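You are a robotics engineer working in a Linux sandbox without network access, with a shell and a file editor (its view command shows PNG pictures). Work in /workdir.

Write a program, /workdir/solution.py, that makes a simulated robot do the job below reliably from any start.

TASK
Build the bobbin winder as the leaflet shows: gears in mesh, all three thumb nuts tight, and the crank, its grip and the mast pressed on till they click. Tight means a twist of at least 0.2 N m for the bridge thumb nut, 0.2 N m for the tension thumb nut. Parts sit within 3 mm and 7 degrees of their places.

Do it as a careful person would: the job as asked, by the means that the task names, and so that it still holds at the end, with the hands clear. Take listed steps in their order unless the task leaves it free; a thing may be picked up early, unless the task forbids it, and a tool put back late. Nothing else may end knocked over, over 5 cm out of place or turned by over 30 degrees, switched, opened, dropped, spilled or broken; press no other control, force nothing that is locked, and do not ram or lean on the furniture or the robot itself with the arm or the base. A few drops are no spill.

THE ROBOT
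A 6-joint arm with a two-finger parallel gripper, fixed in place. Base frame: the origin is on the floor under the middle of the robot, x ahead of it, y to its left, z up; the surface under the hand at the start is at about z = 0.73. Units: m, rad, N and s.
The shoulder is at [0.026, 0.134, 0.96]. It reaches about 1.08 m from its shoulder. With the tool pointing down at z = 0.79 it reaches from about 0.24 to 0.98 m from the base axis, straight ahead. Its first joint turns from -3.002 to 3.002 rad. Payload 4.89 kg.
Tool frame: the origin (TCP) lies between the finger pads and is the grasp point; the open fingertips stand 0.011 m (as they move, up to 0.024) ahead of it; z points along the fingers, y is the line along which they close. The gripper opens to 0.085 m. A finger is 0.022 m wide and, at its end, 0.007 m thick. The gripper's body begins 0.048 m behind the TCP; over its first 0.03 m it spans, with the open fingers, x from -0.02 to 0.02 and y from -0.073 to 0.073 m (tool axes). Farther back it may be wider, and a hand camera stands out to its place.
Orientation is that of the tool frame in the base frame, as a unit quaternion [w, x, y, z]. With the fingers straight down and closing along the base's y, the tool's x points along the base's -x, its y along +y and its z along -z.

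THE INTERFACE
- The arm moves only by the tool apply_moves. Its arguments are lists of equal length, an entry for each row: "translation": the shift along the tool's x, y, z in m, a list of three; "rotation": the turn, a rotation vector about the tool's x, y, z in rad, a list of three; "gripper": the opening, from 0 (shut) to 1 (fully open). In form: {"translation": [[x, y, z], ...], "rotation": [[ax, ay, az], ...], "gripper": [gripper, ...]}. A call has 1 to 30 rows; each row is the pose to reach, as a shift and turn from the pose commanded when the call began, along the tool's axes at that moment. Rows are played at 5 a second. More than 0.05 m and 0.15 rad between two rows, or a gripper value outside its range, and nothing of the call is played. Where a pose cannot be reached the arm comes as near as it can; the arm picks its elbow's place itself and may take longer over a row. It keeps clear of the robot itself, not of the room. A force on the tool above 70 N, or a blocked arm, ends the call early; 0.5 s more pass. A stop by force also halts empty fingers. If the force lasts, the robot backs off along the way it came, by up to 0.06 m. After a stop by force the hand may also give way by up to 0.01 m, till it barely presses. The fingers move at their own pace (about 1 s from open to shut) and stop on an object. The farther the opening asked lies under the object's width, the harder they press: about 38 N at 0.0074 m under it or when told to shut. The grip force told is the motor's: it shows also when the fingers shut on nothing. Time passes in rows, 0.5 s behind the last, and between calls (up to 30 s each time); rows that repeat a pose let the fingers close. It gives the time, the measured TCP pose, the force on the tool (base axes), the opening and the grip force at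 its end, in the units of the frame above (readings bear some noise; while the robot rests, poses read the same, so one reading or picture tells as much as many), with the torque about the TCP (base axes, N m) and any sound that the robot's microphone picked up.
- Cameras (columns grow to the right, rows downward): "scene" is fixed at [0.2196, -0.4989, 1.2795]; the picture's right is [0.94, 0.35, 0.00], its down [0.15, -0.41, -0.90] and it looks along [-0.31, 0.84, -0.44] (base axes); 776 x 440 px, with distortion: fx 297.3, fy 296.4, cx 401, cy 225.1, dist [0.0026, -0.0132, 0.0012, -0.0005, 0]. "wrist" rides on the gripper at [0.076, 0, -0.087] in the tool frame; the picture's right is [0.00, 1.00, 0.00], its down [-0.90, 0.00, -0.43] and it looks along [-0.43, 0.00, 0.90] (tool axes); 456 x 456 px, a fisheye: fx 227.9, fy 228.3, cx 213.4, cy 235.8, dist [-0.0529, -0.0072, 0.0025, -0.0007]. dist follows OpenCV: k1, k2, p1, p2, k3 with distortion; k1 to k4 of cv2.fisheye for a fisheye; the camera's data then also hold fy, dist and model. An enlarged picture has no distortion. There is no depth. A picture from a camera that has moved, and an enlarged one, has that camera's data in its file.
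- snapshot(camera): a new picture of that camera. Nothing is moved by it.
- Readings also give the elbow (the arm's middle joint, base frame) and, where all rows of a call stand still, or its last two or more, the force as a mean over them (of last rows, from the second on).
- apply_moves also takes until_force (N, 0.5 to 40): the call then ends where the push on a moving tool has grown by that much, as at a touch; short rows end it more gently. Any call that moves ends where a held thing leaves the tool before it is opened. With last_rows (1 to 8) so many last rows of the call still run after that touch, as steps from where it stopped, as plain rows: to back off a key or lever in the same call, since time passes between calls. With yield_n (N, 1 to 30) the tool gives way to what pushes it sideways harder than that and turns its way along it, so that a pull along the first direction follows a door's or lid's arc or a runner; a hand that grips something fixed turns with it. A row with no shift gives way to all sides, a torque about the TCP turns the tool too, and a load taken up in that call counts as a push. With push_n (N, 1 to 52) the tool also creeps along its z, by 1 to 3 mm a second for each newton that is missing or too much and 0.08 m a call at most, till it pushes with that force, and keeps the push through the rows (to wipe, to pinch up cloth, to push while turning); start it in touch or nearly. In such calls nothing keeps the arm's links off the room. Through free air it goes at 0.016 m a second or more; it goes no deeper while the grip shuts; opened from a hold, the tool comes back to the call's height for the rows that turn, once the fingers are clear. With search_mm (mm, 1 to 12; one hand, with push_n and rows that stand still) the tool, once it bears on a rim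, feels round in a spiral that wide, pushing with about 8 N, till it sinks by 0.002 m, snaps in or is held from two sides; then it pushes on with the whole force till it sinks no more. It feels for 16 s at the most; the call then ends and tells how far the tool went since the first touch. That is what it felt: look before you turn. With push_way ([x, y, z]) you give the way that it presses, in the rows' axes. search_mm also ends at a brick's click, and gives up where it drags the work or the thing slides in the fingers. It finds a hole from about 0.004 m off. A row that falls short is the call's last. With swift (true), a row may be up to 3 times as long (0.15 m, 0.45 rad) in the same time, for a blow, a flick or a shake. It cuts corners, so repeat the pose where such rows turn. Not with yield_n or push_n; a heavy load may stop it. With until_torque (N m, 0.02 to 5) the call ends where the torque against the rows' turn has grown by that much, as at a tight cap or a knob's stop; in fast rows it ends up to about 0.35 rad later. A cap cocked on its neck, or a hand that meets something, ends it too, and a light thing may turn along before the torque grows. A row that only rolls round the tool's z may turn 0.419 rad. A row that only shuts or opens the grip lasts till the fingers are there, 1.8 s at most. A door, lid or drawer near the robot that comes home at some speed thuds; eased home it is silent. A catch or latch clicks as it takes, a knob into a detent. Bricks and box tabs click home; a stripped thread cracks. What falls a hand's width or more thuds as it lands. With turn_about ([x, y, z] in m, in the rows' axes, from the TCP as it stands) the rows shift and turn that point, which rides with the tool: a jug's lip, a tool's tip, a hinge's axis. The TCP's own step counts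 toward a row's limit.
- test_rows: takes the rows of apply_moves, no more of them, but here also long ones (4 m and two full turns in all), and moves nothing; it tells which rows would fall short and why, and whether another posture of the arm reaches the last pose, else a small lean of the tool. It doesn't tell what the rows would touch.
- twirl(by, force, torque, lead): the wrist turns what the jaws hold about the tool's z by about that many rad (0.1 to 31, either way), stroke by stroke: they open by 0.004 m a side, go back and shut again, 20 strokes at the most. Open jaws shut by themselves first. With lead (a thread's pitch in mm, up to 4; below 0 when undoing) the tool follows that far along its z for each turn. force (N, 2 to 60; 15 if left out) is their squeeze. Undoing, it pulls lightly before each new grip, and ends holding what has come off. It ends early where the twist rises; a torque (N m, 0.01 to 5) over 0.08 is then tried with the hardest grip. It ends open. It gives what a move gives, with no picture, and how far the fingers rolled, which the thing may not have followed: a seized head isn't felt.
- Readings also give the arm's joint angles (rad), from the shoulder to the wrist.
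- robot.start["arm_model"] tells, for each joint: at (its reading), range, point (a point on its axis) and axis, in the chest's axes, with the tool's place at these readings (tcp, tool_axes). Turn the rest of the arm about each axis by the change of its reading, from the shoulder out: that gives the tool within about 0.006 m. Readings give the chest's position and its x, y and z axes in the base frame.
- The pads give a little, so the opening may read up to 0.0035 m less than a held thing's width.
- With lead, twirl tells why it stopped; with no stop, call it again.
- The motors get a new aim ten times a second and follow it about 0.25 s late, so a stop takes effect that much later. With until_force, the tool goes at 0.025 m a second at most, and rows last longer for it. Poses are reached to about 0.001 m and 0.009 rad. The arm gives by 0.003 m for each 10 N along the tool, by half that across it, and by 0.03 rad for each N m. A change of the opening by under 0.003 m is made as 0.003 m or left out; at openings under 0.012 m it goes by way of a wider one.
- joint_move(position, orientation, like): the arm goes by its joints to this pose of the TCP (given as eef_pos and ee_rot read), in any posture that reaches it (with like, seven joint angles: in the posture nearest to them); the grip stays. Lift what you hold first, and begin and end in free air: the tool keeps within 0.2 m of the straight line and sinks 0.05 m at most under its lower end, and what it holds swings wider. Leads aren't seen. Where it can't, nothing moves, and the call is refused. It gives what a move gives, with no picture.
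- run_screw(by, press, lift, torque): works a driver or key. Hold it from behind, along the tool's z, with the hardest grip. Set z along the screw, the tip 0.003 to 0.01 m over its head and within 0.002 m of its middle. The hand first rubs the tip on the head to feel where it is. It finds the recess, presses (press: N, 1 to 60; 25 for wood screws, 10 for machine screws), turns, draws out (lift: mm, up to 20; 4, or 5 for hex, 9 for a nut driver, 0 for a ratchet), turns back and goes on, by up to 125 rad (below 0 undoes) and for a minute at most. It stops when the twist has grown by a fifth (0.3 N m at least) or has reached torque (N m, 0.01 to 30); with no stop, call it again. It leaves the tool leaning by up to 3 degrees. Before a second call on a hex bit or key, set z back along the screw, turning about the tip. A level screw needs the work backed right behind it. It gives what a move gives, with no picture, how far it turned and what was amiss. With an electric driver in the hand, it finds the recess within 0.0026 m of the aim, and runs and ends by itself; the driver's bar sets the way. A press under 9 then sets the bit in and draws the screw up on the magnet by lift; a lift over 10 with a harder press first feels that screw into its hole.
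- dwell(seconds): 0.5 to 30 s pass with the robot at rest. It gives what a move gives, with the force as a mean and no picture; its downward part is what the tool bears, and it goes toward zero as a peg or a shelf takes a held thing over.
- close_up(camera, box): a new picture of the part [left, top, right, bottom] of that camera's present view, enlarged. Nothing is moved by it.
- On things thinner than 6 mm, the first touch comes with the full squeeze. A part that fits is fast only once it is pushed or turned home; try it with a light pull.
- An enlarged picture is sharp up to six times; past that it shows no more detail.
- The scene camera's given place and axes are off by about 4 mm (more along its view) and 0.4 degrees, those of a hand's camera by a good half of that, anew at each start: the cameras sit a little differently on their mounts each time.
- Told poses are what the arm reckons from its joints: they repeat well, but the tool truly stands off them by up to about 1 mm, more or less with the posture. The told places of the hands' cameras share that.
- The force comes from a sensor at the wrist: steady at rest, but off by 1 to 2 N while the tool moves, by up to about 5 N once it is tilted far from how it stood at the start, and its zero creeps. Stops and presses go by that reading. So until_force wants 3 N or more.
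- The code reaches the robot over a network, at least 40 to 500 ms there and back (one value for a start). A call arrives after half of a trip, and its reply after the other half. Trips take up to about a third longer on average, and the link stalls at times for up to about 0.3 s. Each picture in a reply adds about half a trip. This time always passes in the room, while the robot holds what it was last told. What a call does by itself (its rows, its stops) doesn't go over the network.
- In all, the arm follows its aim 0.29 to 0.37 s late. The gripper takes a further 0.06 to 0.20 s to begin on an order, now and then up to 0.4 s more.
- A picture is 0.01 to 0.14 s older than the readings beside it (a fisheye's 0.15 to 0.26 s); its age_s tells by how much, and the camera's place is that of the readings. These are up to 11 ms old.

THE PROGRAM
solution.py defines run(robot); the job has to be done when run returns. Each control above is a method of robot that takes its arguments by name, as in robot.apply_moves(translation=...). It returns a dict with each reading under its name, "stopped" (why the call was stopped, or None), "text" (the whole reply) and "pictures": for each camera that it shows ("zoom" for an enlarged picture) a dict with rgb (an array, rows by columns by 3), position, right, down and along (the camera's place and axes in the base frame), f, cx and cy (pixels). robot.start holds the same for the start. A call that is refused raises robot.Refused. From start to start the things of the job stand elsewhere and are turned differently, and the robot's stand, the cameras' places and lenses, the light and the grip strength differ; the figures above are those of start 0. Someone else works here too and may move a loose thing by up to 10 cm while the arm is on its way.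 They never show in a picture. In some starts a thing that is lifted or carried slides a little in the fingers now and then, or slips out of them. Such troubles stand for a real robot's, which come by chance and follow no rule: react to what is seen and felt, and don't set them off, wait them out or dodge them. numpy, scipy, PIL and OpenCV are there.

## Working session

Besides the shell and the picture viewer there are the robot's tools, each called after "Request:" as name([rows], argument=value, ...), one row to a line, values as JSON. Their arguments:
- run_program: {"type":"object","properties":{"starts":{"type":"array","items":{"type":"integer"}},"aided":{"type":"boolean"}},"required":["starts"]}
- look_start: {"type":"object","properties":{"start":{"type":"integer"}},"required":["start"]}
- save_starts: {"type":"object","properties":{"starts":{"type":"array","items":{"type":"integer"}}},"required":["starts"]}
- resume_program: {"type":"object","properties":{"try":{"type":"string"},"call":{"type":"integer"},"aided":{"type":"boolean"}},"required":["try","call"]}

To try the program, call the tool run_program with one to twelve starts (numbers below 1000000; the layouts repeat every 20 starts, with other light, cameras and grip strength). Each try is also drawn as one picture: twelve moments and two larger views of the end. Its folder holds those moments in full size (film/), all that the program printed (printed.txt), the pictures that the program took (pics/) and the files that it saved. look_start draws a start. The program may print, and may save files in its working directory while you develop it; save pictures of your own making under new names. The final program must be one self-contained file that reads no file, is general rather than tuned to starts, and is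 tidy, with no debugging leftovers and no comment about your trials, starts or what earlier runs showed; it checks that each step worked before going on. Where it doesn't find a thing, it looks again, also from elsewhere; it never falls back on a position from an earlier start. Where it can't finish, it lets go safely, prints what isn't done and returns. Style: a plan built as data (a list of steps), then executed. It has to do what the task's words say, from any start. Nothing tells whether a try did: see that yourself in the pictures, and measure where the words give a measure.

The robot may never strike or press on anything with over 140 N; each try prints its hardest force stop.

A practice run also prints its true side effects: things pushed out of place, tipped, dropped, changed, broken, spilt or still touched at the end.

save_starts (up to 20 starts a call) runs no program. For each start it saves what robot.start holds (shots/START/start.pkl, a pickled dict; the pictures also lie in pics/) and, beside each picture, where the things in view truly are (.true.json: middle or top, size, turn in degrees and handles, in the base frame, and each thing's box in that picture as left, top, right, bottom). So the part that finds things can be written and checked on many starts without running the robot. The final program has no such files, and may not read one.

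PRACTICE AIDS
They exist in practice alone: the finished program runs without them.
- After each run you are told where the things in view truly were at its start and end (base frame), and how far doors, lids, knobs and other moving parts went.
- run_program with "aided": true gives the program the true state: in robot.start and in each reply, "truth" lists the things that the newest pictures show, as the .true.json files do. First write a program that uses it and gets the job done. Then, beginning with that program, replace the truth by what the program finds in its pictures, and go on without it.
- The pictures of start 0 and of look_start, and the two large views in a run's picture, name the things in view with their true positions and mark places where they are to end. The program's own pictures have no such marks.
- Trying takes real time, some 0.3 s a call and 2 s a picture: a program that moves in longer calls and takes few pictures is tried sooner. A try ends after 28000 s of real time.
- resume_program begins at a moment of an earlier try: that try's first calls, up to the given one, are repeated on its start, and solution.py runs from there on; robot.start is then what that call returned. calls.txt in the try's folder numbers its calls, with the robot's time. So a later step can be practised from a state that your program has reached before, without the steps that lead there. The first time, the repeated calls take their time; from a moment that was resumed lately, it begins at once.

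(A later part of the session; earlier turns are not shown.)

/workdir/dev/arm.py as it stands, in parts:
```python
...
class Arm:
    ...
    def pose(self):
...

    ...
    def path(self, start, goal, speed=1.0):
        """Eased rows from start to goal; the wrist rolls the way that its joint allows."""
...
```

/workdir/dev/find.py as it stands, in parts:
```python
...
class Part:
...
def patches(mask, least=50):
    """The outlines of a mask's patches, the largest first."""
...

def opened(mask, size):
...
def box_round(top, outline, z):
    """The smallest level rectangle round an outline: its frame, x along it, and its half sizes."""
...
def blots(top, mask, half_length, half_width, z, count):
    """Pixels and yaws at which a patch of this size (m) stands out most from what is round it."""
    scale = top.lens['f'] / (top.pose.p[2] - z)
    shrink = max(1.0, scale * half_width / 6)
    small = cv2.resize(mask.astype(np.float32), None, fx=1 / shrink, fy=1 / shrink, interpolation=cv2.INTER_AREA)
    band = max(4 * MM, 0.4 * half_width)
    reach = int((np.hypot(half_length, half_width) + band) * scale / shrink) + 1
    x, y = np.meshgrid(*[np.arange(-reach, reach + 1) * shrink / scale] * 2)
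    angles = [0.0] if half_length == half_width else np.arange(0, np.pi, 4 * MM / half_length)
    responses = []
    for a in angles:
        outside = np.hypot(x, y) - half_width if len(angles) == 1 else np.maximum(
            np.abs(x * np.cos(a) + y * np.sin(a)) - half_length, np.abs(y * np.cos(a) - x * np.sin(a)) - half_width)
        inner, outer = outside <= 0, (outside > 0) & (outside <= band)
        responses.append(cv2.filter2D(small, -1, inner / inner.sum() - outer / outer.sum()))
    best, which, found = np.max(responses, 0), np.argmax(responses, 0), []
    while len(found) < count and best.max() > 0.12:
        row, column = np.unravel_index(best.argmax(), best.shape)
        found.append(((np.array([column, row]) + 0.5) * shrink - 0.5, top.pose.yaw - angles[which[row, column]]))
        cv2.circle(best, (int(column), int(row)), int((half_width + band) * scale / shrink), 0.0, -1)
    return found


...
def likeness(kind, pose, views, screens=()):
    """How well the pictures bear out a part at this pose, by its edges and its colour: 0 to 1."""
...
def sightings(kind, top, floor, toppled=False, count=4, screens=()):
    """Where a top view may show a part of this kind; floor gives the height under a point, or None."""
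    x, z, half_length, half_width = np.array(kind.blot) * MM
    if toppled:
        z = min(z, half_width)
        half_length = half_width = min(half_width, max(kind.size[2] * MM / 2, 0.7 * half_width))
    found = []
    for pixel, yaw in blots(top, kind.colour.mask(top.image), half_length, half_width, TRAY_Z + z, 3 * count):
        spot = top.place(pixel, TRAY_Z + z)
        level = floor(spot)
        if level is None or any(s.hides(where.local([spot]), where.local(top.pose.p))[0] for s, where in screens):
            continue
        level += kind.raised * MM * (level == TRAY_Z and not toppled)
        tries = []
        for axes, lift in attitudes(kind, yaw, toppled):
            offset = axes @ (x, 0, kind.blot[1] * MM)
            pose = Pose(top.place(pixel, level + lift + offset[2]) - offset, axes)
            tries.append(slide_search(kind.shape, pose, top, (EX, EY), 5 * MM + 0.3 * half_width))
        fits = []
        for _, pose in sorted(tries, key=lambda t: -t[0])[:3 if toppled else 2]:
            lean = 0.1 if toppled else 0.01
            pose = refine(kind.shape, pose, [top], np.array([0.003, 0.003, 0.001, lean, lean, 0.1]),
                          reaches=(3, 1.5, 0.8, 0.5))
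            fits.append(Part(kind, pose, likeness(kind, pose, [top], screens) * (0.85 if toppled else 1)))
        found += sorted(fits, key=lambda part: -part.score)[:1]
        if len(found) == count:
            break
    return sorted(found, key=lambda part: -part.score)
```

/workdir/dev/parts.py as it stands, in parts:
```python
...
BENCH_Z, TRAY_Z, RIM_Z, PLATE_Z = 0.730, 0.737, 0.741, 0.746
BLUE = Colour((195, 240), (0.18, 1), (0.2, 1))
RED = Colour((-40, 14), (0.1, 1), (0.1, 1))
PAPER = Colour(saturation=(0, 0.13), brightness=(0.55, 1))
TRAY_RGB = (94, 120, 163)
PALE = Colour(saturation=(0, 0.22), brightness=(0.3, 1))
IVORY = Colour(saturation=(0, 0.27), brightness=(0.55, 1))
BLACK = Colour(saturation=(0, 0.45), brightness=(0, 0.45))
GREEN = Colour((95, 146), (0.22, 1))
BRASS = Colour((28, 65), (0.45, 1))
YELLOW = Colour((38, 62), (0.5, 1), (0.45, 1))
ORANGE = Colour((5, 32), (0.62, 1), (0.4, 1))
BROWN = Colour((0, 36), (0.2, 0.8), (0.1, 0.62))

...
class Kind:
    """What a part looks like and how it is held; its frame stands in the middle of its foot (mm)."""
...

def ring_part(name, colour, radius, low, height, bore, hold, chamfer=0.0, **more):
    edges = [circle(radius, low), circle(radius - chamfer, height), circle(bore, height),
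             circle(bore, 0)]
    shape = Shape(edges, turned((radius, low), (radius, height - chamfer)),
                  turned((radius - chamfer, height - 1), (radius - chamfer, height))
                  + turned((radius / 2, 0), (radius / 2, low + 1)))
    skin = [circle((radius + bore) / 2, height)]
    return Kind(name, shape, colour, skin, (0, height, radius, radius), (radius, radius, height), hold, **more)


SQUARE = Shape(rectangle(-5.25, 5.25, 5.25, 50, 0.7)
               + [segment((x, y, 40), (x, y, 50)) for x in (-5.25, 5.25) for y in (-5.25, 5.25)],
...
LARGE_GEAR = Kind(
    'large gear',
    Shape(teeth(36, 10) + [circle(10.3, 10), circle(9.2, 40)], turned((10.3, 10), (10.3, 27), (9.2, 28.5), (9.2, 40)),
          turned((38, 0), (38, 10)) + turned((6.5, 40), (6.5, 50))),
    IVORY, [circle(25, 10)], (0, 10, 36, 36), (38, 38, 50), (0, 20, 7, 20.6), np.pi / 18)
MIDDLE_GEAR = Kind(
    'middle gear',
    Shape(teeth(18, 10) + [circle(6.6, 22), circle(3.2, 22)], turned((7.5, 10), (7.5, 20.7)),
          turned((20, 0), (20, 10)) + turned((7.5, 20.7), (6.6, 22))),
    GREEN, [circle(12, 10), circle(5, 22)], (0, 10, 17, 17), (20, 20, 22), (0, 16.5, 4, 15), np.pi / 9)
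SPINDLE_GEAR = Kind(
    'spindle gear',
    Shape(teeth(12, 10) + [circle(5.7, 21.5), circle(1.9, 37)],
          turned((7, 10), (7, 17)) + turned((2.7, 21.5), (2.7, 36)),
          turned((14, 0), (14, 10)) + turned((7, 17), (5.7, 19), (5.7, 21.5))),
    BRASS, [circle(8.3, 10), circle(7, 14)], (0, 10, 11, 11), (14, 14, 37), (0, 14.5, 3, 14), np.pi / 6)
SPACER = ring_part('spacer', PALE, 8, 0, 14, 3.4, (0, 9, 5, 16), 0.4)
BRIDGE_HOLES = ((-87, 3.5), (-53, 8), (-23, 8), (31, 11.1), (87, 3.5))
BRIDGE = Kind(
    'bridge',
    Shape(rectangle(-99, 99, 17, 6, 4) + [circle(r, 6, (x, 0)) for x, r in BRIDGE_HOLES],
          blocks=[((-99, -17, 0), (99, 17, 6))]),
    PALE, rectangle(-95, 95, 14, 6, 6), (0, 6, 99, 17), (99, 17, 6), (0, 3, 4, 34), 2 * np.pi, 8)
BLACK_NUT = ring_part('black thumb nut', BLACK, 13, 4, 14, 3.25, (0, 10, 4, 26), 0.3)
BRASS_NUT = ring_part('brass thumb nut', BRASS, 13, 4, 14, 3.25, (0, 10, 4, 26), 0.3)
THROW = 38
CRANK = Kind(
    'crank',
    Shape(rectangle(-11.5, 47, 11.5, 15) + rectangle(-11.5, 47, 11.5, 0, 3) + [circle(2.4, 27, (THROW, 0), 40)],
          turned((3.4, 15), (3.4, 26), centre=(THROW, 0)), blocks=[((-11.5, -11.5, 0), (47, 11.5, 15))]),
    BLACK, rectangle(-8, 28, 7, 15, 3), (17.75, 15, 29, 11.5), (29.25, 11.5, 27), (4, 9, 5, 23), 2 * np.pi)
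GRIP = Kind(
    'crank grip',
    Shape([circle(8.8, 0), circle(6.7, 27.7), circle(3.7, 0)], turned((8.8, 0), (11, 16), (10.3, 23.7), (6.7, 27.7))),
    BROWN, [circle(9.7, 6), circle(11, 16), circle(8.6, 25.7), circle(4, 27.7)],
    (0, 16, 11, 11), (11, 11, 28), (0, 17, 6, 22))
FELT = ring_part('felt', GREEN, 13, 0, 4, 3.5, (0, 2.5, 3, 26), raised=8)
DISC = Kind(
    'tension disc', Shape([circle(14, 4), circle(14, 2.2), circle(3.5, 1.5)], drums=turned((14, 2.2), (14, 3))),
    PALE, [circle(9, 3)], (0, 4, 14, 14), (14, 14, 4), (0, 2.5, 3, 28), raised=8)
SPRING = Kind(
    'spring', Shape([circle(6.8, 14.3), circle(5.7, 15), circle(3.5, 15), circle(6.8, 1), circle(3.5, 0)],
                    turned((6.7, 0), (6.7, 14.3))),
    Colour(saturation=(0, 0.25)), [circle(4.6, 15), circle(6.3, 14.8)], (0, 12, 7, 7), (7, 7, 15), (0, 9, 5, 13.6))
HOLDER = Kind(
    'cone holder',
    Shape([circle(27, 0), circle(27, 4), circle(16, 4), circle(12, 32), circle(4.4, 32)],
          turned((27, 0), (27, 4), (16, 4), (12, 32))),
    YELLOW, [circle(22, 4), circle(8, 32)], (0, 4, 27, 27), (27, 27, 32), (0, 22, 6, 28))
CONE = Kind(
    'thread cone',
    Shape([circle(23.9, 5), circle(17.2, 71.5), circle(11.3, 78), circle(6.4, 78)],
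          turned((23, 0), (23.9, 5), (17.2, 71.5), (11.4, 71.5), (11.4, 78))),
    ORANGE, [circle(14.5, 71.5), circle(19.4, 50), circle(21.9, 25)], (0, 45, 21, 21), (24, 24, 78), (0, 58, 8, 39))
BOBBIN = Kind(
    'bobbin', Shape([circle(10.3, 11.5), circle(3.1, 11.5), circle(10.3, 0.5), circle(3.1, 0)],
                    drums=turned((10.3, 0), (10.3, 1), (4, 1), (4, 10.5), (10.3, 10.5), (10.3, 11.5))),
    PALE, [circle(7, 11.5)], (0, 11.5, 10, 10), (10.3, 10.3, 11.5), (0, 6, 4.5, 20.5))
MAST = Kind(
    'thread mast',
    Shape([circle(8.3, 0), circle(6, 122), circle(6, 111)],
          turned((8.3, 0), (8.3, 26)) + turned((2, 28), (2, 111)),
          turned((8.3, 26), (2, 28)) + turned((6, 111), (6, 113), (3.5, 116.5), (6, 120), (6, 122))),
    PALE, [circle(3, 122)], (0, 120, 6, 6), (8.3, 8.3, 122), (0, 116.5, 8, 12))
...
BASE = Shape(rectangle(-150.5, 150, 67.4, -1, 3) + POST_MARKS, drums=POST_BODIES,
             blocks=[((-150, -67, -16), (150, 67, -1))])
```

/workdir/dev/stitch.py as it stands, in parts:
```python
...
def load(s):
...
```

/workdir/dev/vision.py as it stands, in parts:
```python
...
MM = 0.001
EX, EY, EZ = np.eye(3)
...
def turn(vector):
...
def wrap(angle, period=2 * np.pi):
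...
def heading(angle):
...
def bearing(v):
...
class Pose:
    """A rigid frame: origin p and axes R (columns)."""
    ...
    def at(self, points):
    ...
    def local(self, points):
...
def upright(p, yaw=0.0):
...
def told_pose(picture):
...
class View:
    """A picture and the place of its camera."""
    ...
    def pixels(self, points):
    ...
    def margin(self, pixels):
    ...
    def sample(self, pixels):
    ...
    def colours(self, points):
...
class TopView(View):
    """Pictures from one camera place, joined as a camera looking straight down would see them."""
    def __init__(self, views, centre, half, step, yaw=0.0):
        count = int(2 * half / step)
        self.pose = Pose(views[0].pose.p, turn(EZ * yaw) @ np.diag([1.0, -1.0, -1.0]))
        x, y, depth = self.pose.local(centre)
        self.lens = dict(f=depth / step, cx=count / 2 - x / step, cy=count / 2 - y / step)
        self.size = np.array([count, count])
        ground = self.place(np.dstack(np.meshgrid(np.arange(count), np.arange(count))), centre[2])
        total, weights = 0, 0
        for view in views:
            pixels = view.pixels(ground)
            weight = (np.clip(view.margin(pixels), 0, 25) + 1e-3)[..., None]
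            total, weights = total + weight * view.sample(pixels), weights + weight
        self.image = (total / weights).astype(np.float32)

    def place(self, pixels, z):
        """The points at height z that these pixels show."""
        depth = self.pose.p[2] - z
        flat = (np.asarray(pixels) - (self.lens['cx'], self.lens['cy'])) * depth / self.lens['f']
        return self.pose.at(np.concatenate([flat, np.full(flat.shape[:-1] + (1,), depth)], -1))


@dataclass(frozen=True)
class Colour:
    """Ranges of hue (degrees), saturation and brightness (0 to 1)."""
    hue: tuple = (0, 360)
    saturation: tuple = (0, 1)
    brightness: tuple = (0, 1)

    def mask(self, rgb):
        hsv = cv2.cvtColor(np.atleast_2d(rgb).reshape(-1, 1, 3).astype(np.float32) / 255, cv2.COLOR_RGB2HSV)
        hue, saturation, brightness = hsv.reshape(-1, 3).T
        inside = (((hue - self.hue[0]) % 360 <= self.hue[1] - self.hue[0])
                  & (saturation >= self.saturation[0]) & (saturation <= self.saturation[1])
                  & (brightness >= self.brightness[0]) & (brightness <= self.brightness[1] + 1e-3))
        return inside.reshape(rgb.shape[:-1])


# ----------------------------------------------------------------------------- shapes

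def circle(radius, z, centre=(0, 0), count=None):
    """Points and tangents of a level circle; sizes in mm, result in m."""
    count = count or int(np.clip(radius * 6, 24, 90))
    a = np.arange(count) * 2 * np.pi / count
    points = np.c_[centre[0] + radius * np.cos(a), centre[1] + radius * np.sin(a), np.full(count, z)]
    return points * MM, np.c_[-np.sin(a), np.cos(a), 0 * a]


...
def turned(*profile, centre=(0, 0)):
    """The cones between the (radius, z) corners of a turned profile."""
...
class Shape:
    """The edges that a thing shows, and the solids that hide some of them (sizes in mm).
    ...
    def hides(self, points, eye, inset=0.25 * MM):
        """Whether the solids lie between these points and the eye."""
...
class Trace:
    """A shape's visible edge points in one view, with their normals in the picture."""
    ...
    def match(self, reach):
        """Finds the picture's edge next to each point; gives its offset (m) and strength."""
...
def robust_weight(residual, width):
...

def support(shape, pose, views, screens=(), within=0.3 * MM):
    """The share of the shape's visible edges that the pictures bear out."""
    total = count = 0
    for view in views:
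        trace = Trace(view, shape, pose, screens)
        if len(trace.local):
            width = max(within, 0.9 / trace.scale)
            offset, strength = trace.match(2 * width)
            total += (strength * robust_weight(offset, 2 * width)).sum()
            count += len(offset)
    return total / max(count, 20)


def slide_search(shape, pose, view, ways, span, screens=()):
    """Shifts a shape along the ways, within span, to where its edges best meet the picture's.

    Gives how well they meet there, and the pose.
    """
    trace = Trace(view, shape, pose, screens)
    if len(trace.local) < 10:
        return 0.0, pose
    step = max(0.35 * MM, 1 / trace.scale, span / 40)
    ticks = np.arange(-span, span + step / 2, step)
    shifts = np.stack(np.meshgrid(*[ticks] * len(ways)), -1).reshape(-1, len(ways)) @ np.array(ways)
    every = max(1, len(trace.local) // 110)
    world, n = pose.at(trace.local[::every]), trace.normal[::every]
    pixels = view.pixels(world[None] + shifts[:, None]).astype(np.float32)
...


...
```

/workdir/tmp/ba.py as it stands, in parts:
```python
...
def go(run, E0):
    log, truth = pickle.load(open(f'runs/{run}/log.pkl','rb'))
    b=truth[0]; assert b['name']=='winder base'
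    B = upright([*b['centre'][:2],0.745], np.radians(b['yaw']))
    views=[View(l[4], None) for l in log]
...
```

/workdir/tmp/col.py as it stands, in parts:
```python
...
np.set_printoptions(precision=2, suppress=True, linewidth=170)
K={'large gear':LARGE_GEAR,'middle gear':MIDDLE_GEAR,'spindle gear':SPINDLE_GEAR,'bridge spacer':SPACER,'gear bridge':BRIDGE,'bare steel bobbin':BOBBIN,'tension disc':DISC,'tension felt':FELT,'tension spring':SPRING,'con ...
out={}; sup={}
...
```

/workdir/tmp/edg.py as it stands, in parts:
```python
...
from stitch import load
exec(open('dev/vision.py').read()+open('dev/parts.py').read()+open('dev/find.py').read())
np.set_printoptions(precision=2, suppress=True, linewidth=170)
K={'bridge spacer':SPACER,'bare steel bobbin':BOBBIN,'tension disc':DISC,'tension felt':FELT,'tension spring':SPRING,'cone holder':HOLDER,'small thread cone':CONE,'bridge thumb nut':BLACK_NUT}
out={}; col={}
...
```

```bash
cd /workdir; python3 - <<'E'
s=open('dev/parts.py').read()
s=s.replace("BLACK = Colour(saturation=(0, 0.45), brightness=(0, 0.45))","BLACK = Colour(saturation=(0, 0.42), brightness=(0, 0.52))")
s=s.replace("YELLOW = Colour((38, 62), (0.5, 1), (0.45, 1))","YELLOW = Colour((40, 64), (0.36, 1), (0.45, 1))")
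s=s.replace("BRASS = Colour((28, 65), (0.45, 1))","BRASS = Colour((28, 65), (0.42, 1))\nGLARE = Colour(brightness=(0.96, 1), saturation=(0, 0.5))")
s=s.replace("GREEN = Colour((95, 146), (0.22, 1))","GREEN = Colour((105, 146), (0.22, 1))")
s=s.replace("SPACER = ring_part('spacer', PALE, 8, 0, 14, 3.4, (0, 9, 5, 16), 0.4)","""SPACER = Kind(
    'spacer', Shape([circle(7.6, 14), circle(3.5, 14), circle(3.5, 0)], drums=turned((8, 0), (8, 13.5), (7.6, 14))),
    PALE, [circle(5.5, 14)], (0, 14, 8, 8), (8, 8, 14), (0, 9, 5, 16))""")
a=s.index("def ring_part"); b=s.index("SQUARE =")
s=s[:a]+'''def thumb_nut(name, colour):
    shape = Shape([circle(13, 4), circle(12.7, 14), circle(3.15, 14), circle(3.15, 0)], turned((13, 4), (13, 13.5)),
                  turned((7, 0), (7, 5)) + turned((12.7, 13), (12.7, 14)))
    return Kind(name, shape, colour, [circle(8, 14), circle(13, 9)], (0, 14, 13, 13), (13, 13, 14), (0, 10, 4, 26))


'''+s[b:]
s=s.replace("ring_part('black thumb nut', BLACK, 13, 4, 14, 3.25, (0, 10, 4, 26), 0.3)","thumb_nut('black thumb nut', BLACK)")
s=s.replace("ring_part('brass thumb nut', BRASS, 13, 4, 14, 3.25, (0, 10, 4, 26), 0.3)","thumb_nut('brass thumb nut', Either(BRASS, GLARE))")
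s=s.replace("FELT = ring_part('felt', GREEN, 13, 0, 4, 3.5, (0, 2.5, 3, 26), raised=8)","""FELT = Kind(
    'felt', Shape([circle(13, 0.6), circle(12.9, 3.8), circle(3.5, 4, count=12)], drums=turned((13, 0), (13, 4))),
    GREEN, [circle(8, 4)], (0, 4, 13, 13), (13, 13, 4), (0, 2.5, 3, 26), raised=8)""")
open('dev/parts.py','w').write(s)
s=open('dev/vision.py').read()
s=s.replace('''        return inside.reshape(rgb.shape[:-1])
''','''        return inside.reshape(rgb.shape[:-1])


class Either:
    """Any of several colours."""

    def __init__(self, *colours):
        self.colours = colours

    def mask(self, rgb):
        return np.any([colour.mask(rgb) for colour in self.colours], 0)
''')
open('dev/vision.py','w').write(s)
E
cat > dev/bench.py <<'E'


# ----------------------------------------------------------------------------- the bench

class Trouble(Exception):
    """A step did not work."""


KIT = {LARGE_GEAR: 1, BRIDGE: 1, HOLDER: 1, CONE: 1, CRANK: 1, MIDDLE_GEAR: 1, SPINDLE_GEAR: 1, MAST: 1,
       FELT: 1, BOBBIN: 1, DISC: 2, BRASS_NUT: 1, BLACK_NUT: 2, GRIP: 1, SPACER: 2, SPRING: 1}
SURE, LIKELY = 0.45, 0.22       # likeness of a part that needs no second guess, and of one worth a closer look
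LEAFLET_LEAN = 0.55
BASKET_HEIGHT = 90


def white_balance(top):
    """Gains that give the trays their usual blue."""
    trays = opened(BLUE.mask(top.image), 7) > 0
    return np.array(TRAY_RGB) / np.median(top.image[trays], 0) if trays.any() else np.ones(3)


class Tray:
    def __init__(self, top, outline):
        self.pose, self.half = box_round(top, outline, TRAY_Z)
        (x, y), rim, low, high = self.half / MM, 6, (BENCH_Z - TRAY_Z) / MM, (RIM_Z - TRAY_Z) / MM
        blocks = [((-x, -y, low), (x, y, 0))]
        for side in (-1, 1):
            (x0, x1), (y0, y1) = sorted((side * x, side * (x + rim))), sorted((side * y, side * (y + rim)))
            blocks += [((x0, -y - rim, low), (x1, y + rim, high)), ((-x, y0, low), (x, y1, high))]
        self.body = Shape(blocks=blocks), self.pose

    def holds(self, point):
        return (np.abs(self.pose.local(point)[:2]) < self.half).all()


class Bench:
    """What stands where. Its frame lies between the trays, with x towards the leaflet."""

    def __init__(self, top):
        trays = [Tray(top, outline) for outline in patches(opened(BLUE.mask(top.image), 3))[:2]]
        if len(trays) < 2 or min(tray.half.min() for tray in trays) < 0.08:
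            raise Trouble('the two trays are not in sight')
        self.trays = sorted(trays, key=lambda tray: bearing(tray.pose.p))
        right, left = (tray.pose.p for tray in self.trays)
        self.frame = upright((right + left) / 2 * (1, 1, 0) + BENCH_Z * EZ, bearing(left - right) - np.pi / 2)
        self.spread = np.linalg.norm(left - right) / 2
        self.base = self.find_plate(top)
        self.furniture = self.find_leaflet(top) + self.find_basket(top)
        self.loose, self.mounted = [], {}

    def zone(self, top, low, high):
        rows, columns = np.indices(top.image.shape[:2])
        places = self.frame.local(top.place(np.dstack([columns, rows]), BENCH_Z))[..., :2]
        return ((places > low) & (places < high)).all(-1)

    def find_plate(self, top):
        """The base's rough pose; which end is which is left open."""
        mask = RED.mask(top.image) & self.zone(top, (-0.3, -self.spread), (0.3, self.spread))
        blot = blots(top, mask, 0.15, 0.068, PLATE_Z, 1)
        if not blot:
            raise Trouble('the winder base is not in sight')
        return upright(top.place(blot[0][0], PLATE_Z), blot[0][1])

    def find_leaflet(self, top):
        mask = PAPER.mask(top.image) & self.zone(top, (0.1, -self.spread), (0.5, self.spread))
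        for outline in patches(opened(mask, 3), 1000)[:1]:
            corners = self.frame.local(top.place(cv2.convexHull(outline)[:, 0], BENCH_Z))
            sides = [(a, b) for a, b in zip(corners, np.roll(corners, 1, 0))]
            front = min((s for s in sides if abs(s[0][1] - s[1][1]) > 0.08), key=lambda s: s[0][0] + s[1][0])
            yaw = wrap(bearing(front[1] - front[0]) + np.pi / 2, np.pi)
            along = upright(front[0], yaw).local(corners)
            ends = along[along[:, 0] < 0.02, 1]
            foot = self.frame @ upright(front[0], yaw) @ Pose((0, (ends.min() + ends.max()) / 2, 0))
            width = max(200, np.ptp(ends) / 2 / MM + 5)
            return [(Shape(blocks=[((-3, -width, -20), (100, width, 325))]),
                     foot @ Pose(R=turn(EY * LEAFLET_LEAN)))]
        return []

    def find_basket(self, top):
        beside = self.spread + 0.1
        mask = RED.mask(top.image) & ~self.zone(top, (-9, -beside), (9, beside)) & self.zone(top, (-0.2, -9), (9, 9))
        for outline in patches(opened(mask, 5), 1000)[:1]:
            middle = self.frame.local(top.place(outline[:, 0], BENCH_Z + 0.03)) / MM
            low, high = np.percentile(middle, (3, 97), axis=0)[:, :2]
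            return [(Shape(blocks=[((*(low - 20), 0), (*(high + 20), BASKET_HEIGHT))]), self.frame)]
        return []

    def floor(self, point):
        """The height of what a loose part would lie on at this point; None where none can lie."""
        x, y, _ = self.frame.local(point)
        if not (-0.23 < x < 0.4 and abs(y) < self.spread + 0.3):
            return None
        if any(shape.hides(where.local([point]), where.local(point + EZ))[0] for shape, where in self.furniture):
            return None
        if (np.abs(self.base.local(point)[:2]) < (0.15, 0.068)).all():
            return PLATE_Z
        return TRAY_Z if any(tray.holds(point) for tray in self.trays) else BENCH_Z

    def assembly(self):
        return [(BASE, self.base)] + [(part.kind.shape, self.base @ part.pose) for part in self.mounted.values()]

    def bodies(self, without=None):
        return (self.furniture + [tray.body for tray in self.trays] + self.assembly()
                + [part.body for part in self.loose if part is not without])

    def pick_out(self, kind, count, tops, screens, refuted=()):
        """The likeliest places of so many parts of one kind."""
        def distinct(parts):
            kept = []
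            for part in sorted(parts, key=lambda part: -part.score):
                if part.score > LIKELY and all(np.linalg.norm((part.middle - other.middle)[:2]) > 0.012
                                               for other in kept + list(refuted)):
                    kept.append(part)
            return kept[:count]

        best = distinct([part for top in tops for part in sightings(kind, top, self.floor, screens=screens)])
        if len(best) < count or best[-1].score < SURE:
            best = distinct(best + [part for top in tops
                                    for part in sightings(kind, top, self.floor, True, screens=screens)])
        return best

    def take_stock(self, tops):
        self.loose = []
        for kind, count in KIT.items():
            self.loose += self.pick_out(kind, count, tops, self.assembly() + self.furniture
                                        + [part.body for part in self.loose])
E
cat > tmp/fd.py <<'E'
import sys,time; sys.path.insert(0,'dev')
from stitch import load
exec(''.join(open(f'dev/{n}.py').read() for n in ('vision','parts','find','bench')))
np.set_printoptions(precision=2, suppress=True, linewidth=170)
K={'large gear':LARGE_GEAR,'gear bridge':BRIDGE,'cone holder':HOLDER,'small thread cone':CONE,'crank':CRANK,'middle gear':MIDDLE_GEAR,'spindle gear':SPINDLE_GEAR,'thread mast':MAST,'tension felt':FELT,'tension disc':DISC,'tension thumb nut':BRASS_NUT,'bridge thumb nut':BLACK_NUT,'crank grip':GRIP,'bare steel bobbin':BOBBIN,'bridge spacer':SPACER,'tension spring':SPRING}
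NM={v:k for k,v in K.items()}
for s in map(int,sys.argv[1:]):
    t0=time.time()
    L=load(s); pic=L[0][2]; T=TopView([View(pic,told_pose(pic))],np.array([.45,.45,.735]),0.7,0.003,-np.pi/4)
    bal=white_balance(T)
    O=TopView([View(pic,told_pose(pic),bal)],np.array([.45,.45,.735]),0.7,0.0025,-np.pi/4)
    b=Bench(O)
    tops=[]
    for i,e in enumerate((L[1],L[3])):
        vs=[View(z,told_pose(z),bal) for z in e[4]]
        tops.append(TopView(vs,vs[0].pose.p*[1,1,0]+[0,0,.745],0.23,0.0006,-np.pi/4))
        b.trays[i]=Tray(tops[-1],patches(opened(BLUE.mask(tops[-1].image),5))[0])
    truth=[t for e in L for t in e[3]]
    tb=[t for t in truth if t['name']=='winder base'][0]
    berr=(np.linalg.norm(b.base.p[:2]-tb['centre'][:2])/MM, np.degrees(wrap(b.base.yaw-np.radians(tb['yaw']),np.pi)))
    b.base=upright([*tb['centre'][:2],PLATE_Z],np.radians(tb['yaw']))
    b.take_stock(tops); line=[]
    for k,n in KIT.items():
        d=[p for p in b.loose if p.kind is k]; tr=[t for t in truth if t['name']==NM[k]]
        errs=[min([np.linalg.norm(p.middle[:2]-t['centre'][:2]) for t in tr] or [0]) for p in d]
        bad=max(errs or [1])>0.008 or len(d)<n
        sc=min([p.score for p in d] or [0])
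        if bad or sc<0.5 or any(p.pose.tilt>0.1 for p in d):
            line.append(f"{k.name.replace(' thumb','')} {sc*100:.0f}"+('!!' if bad else '')+''.join(f'^{np.degrees(p.pose.tilt):.0f}' for p in d if p.pose.tilt>0.1))
    print(s,f'base {berr[0]:.0f}mm {berr[1]:.0f}deg;',', '.join(line),f'{time.time()-t0:.0f}s',flush=True)
    for i,T in enumerate(tops):
        im=T.image.astype('u1').copy()
        for p in b.loose:
            for q in Trace(T,*p.body).pixels: im[int(q[1]+.5),int(q[0]+.5)]=(255,0,255)
        cv2.imwrite(f'tmp/fd_{s}_{i}.png',im[...,::-1])
    im=O.image.astype('u1').copy()
    for sh,w in b.furniture+[t.body for t in b.trays]:
        for q in O.pixels(w.at(sh.hull)):
            if O.margin(q)>0: im[int(q[1]),int(q[0])]=(255,0,255)
    cv2.imwrite(f'tmp/ov_{s}.png',im[100:430,:,::-1])
E
(python3 tmp/fd.py 0 1 2 3 4 5 6 7 8 9 > tmp/o1 2>&1 & python3 tmp/fd.py 10 11 12 13 14 15 16 17 18 > tmp/o2 2>&1; wait); cat tmp/o1 tmp/o2
cat > dev/mont.py <<'E'
import sys,cv2,numpy as np
n=int(sys.argv[1]); ims=[cv2.imread(f) for f in sys.argv[2:]]
h,w=ims[0].shape[:2]; ims=[cv2.resize(i,(w,h)) for i in ims]
while len(ims)%n: ims.append(ims[0]*0)
m=np.vstack([np.hstack(ims[i:i+n]) for i in range(0,len(ims),n)])
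f=min(1,1700/m.shape[1],1500/m.shape[0]); cv2.imwrite('/workdir/tmp/a.png',cv2.resize(m,None,fx=f,fy=f,interpolation=cv2.INTER_AREA))
E
python3 dev/mont.py 3 tmp/ov_{0,1,4,8,10,17}.png
```

```text
0 base 8mm 1deg; thread cone 38, felt 38, crank grip 49^78, spacer 35!!^91, spring 48!!^88 9s
1 base 5mm -0deg; brass nut 60^29, crank grip 44^91, spring 45 9s
2 base 6mm 1deg; thread cone 48, spindle gear 42, felt 48, black nut 45!!^89, crank grip 37^74 13s
3 base 4mm 0deg; brass nut 41^23, crank grip 52^93, spring 44!!^100 7s
4 base 6mm 0deg; felt 50, black nut 44!!^91, crank grip 50^92 9s
5 base 4mm -0deg; crank grip 52^87 8s
6 base 7mm 1deg; crank grip 47^90 8s
7 base 3mm 1deg; thread cone 22!!, felt 49, brass nut 29, black nut 49, crank grip 67^84 12s
8 base 3mm 1deg; black nut 59!!^120, crank grip 46^96 10s
9 base 9mm 1deg; thread cone 39, crank grip 44^84, spring 43!!^99 10s
10 base 6mm 2deg; thread cone 31, bobbin 31!!^77, tension disc 34, brass nut 29^91, crank grip 40 10s
11 base 6mm 1deg; crank grip 46^101 8s
12 base 3mm 0deg; crank grip 48 6s
13 base 6mm 2deg; felt 49, crank grip 48^68, spring 48!!^100 9s
14 base 8mm 1deg; brass nut 50^89, crank grip 37^68, spacer 82!!^120 8s
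15 base 10mm 1deg; crank grip 55^92 8s
16 base 6mm -1deg; tension disc 45, crank grip 49 6s
17 base 3mm -1deg; felt 41, tension disc 39!!, brass nut 36^98, black nut 46, crank grip 37^99 12s
18 base 4mm 0deg; felt 46, black nut 50, crank grip 46^23 8s
```

View /workdir/tmp/a.png

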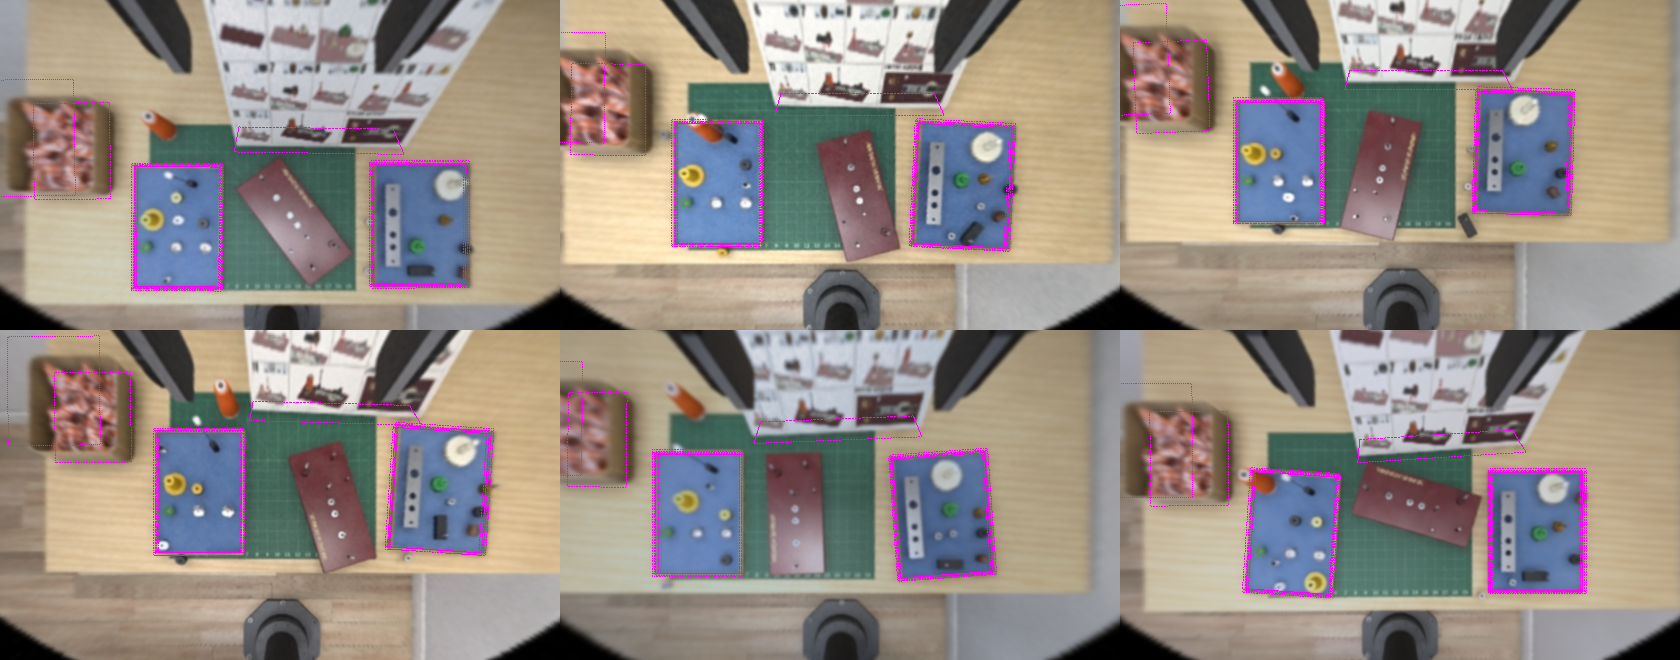

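```bash
cd /workdir; python3 dev/mont.py 3 tmp/fd_0_0.png tmp/fd_0_1.png tmp/fd_2_0.png tmp/fd_14_0.png tmp/fd_10_1.png tmp/fd_8_1.png; mv tmp/a.png tmp/b.png; python3 dev/mont.py 3 tmp/ov_{0,1,4,8,10,17}.png
```

```text
(no output)
```

View /workdir/tmp/b.png

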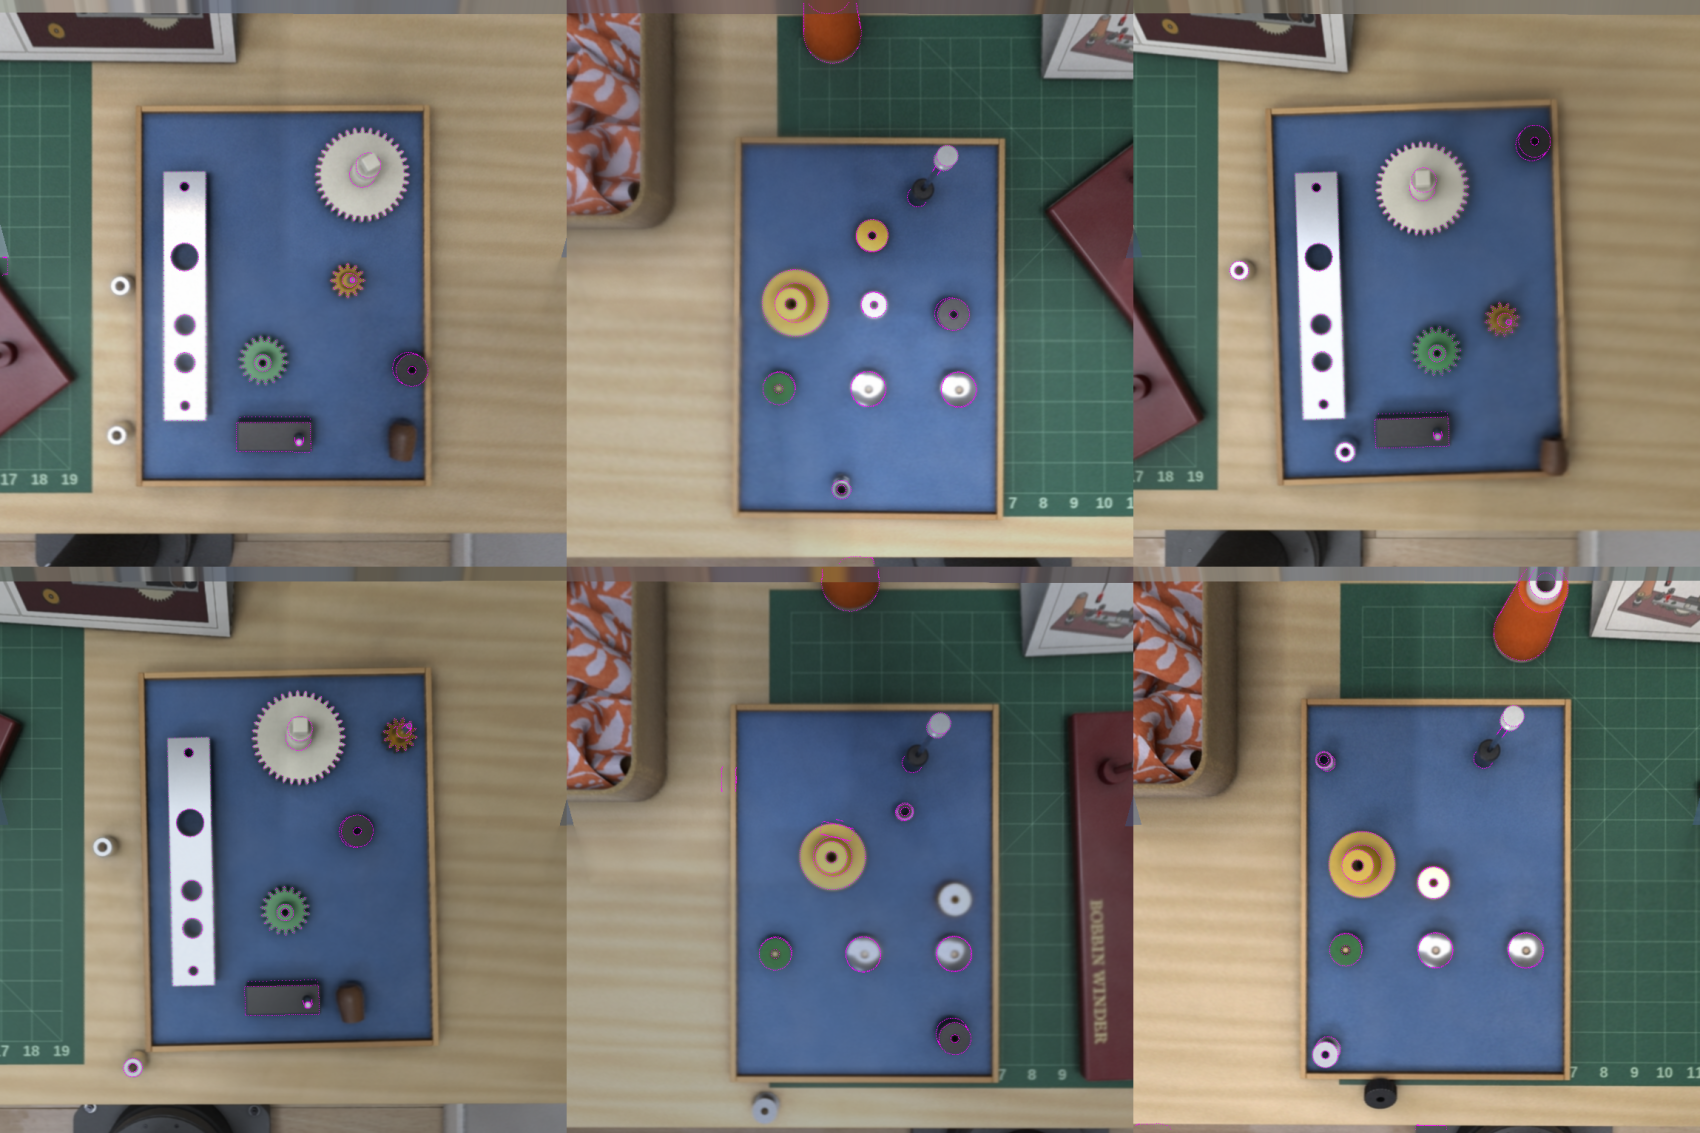

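```bash
cd /workdir; python3 - <<'E'
s=open('dev/vision.py').read()
s=s.replace('''        total, weights = 0, 0
        for view in views:
            pixels = view.pixels(ground)
            weight = (np.clip(view.margin(pixels), 0, 25) + 1e-3)[..., None]
            total, weights = total + weight * view.sample(pixels), weights + weight
        self.image = (total / weights).astype(np.float32)
''','''        total, weights = 0, 0
        for view in views:
            pixels = view.pixels(ground)
            weight = (np.clip(view.margin(pixels), 0, 25) + 1e-4)[..., None]
            total, weights = total + weight * view.sample(pixels), weights + weight
        self.image = (total / weights).astype(np.float32)
        self.covered = weights[..., 0] > 0.5
        self.step = step

    def margin(self, pixels):
        columns, rows = np.moveaxis(np.clip(pixels, 0, self.size - 1).astype(int), -1, 0)
        return np.where(self.covered[rows, columns], super().margin(pixels), -1)

    def standing_out(self, window):
        """The pixels that differ from the median colour of a window (m) round them."""
        shrink = window / 31 / self.step
        small = cv2.resize(self.image, None, fx=1 / shrink, fy=1 / shrink, interpolation=cv2.INTER_AREA)
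        usual = cv2.resize(cv2.medianBlur(small.astype(np.uint8), 31), tuple(self.size)).astype(np.float32)
        change = np.log(self.image + 20) - np.log(usual + 20)
        return self.covered & ((np.abs(change.mean(2)) > 0.17) | (change.std(2) > 0.065))
''')
a=s.index("def support"); b=s.index("def slide_search")
s=s[:a]+'''def support(shape, pose, views, screens=(), within=0.3 * MM):
    """The share of the shape's visible edges that the pictures bear out, with weight on its worst side."""
    shares = []
    for view in views:
        trace = Trace(view, shape, pose, screens)
        if len(trace.local) > 8:
            width = max(within, 0.9 / trace.scale)
            offset, strength = trace.match(2 * width)
            borne = strength * robust_weight(offset, 2 * width)
            outward = trace.normal * np.sign(((trace.pixels - trace.pixels.mean(0)) * trace.normal).sum(1))[:, None]
            sides = [outward @ heading(a)[:2] > 0.6 for a in np.arange(8) * np.pi / 4]
            worst = min([borne[side].mean() for side in sides if side.sum() > 3], default=0)
            shares.append((0.65 * borne.mean() + 0.35 * worst) * min(1, len(borne) / 25))
    return float(np.mean(shares)) if shares else 0.0


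'''+s[b:]
open('dev/vision.py','w').write(s)
s=open('dev/find.py').read()
s=s.replace('''    """Pixels and yaws at which a patch of this size (m) stands out most from what is round it."""''','''    """Where a mask has patches of this size (m): pixel, yaw and how clearly, the clearest first."""''')
s=s.replace('''        found.append(((np.array([column, row]) + 0.5) * shrink - 0.5, top.pose.yaw - angles[which[row, column]]))
''','''        found.append(((np.array([column, row]) + 0.5) * shrink - 0.5, top.pose.yaw - angles[which[row, column]],
                      float(best[row, column])))
''')
s=s.replace('''    for pixel, yaw in blots(top, kind.colour.mask(top.image), half_length, half_width, TRAY_Z + z, 3 * count):''','''    mask = kind.colour.mask(top.image) & top.standing_out(max(0.055, 5 * half_width))
    for pixel, yaw, clarity in blots(top, mask, half_length, half_width, TRAY_Z + z, 4 * count):''')
s=s.replace('''            fits.append(Part(kind, pose, likeness(kind, pose, [top], screens) * (0.85 if toppled else 1)))''','''            odds = min(1.0, 0.45 + clarity) * (0.85 if toppled else 1)
            fits.append(Part(kind, pose, odds * likeness(kind, pose, [top], screens)))''')
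open('dev/find.py','w').write(s)
s=open('dev/bench.py').read()
s=s.replace("self.zone(top, (0.1, -self.spread), (0.5, self.spread))","self.zone(top, (0.1, -self.spread - 0.1), (0.5, self.spread))")
s=s.replace("width = max(200, np.ptp(ends) / 2 / MM + 5)","width = max(200, np.ptp(ends) / 2 / MM)")
s=s.replace("if not (-0.23 < x < 0.4","if not (-0.215 < x < 0.4")
s=s.replace("SURE, LIKELY = 0.45, 0.22 ","SURE, LIKELY = 0.45, 0.15 ")
open('dev/bench.py','w').write(s)
s=open('dev/parts.py').read()
s=s.replace("BROWN = Colour((0, 36), (0.2, 0.8), (0.1, 0.62))","BROWN = Colour((-10, 33), (0.12, 0.8), (0.1, 0.6))")
s=s.replace("PALE = Colour(saturation=(0, 0.22), brightness=(0.3, 1))","PALE = Colour(saturation=(0, 0.22), brightness=(0.35, 1))")
open('dev/parts.py','w').write(s)
E
sed -i 's/sc<0.5/sc<0.42/' tmp/fd.py
(python3 tmp/fd.py 0 1 2 3 4 5 6 7 8 9 > tmp/o1 2>&1 & python3 tmp/fd.py 10 11 12 13 14 15 16 17 18 > tmp/o2 2>&1; wait); cat tmp/o1 tmp/o2
```

```text
0 base 8mm 1deg; felt 34, tension disc 41, crank grip 29^83 12s
1 base 5mm -0deg; crank 24, brass nut 47^29, crank grip 42^91 13s
2 base 6mm 1deg; spindle gear 37, black nut 33!!^97, crank grip 29^86 12s
3 base 4mm 0deg; brass nut 32^23, crank grip 53^93 11s
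4 base 6mm 0deg; crank 38, black nut 32, crank grip 36^90 12s
5 base 4mm -0deg; crank grip 52^87 10s
6 base 7mm 1deg; brass nut 48^28, crank grip 48^90 13s
7 base 3mm 1deg; thread cone 23!!, brass nut 34, crank grip 35 15s
8 base 3mm 1deg; black nut 59!!^120, crank grip 37^92 13s
9 base 9mm 1deg; tension disc 39, crank grip 44^97 11s
10 base 6mm 2deg; thread cone 26, tension disc 34^17, brass nut 17^91, crank grip 29 15s
11 base 6mm 1deg; crank grip 28^89 11s
12 base 3mm 0deg; tension disc 44!!, crank grip 38 8s
13 base 6mm 2deg; tension disc 42!!, brass nut 36, crank grip 30^82, spring 46^22 12s
14 base 8mm 1deg; brass nut 35, crank grip 53^89 13s
15 base 10mm 1deg; crank grip 58^92 10s
16 base 6mm -1deg; tension disc 33, crank grip 39 11s
17 base 3mm -1deg; felt 37, tension disc 32!!, brass nut 23^82, black nut 39, crank grip 35^99, spring 49!! 16s
18 base 4mm 0deg; felt 41, crank grip 40^113 11s
```

```bash
cd /workdir; python3 dev/mont.py 3 tmp/fd_2_1.png tmp/fd_8_1.png tmp/fd_12_1.png tmp/fd_13_1.png tmp/fd_17_1.png tmp/fd_1_0.png
```

```text
(no output)
```

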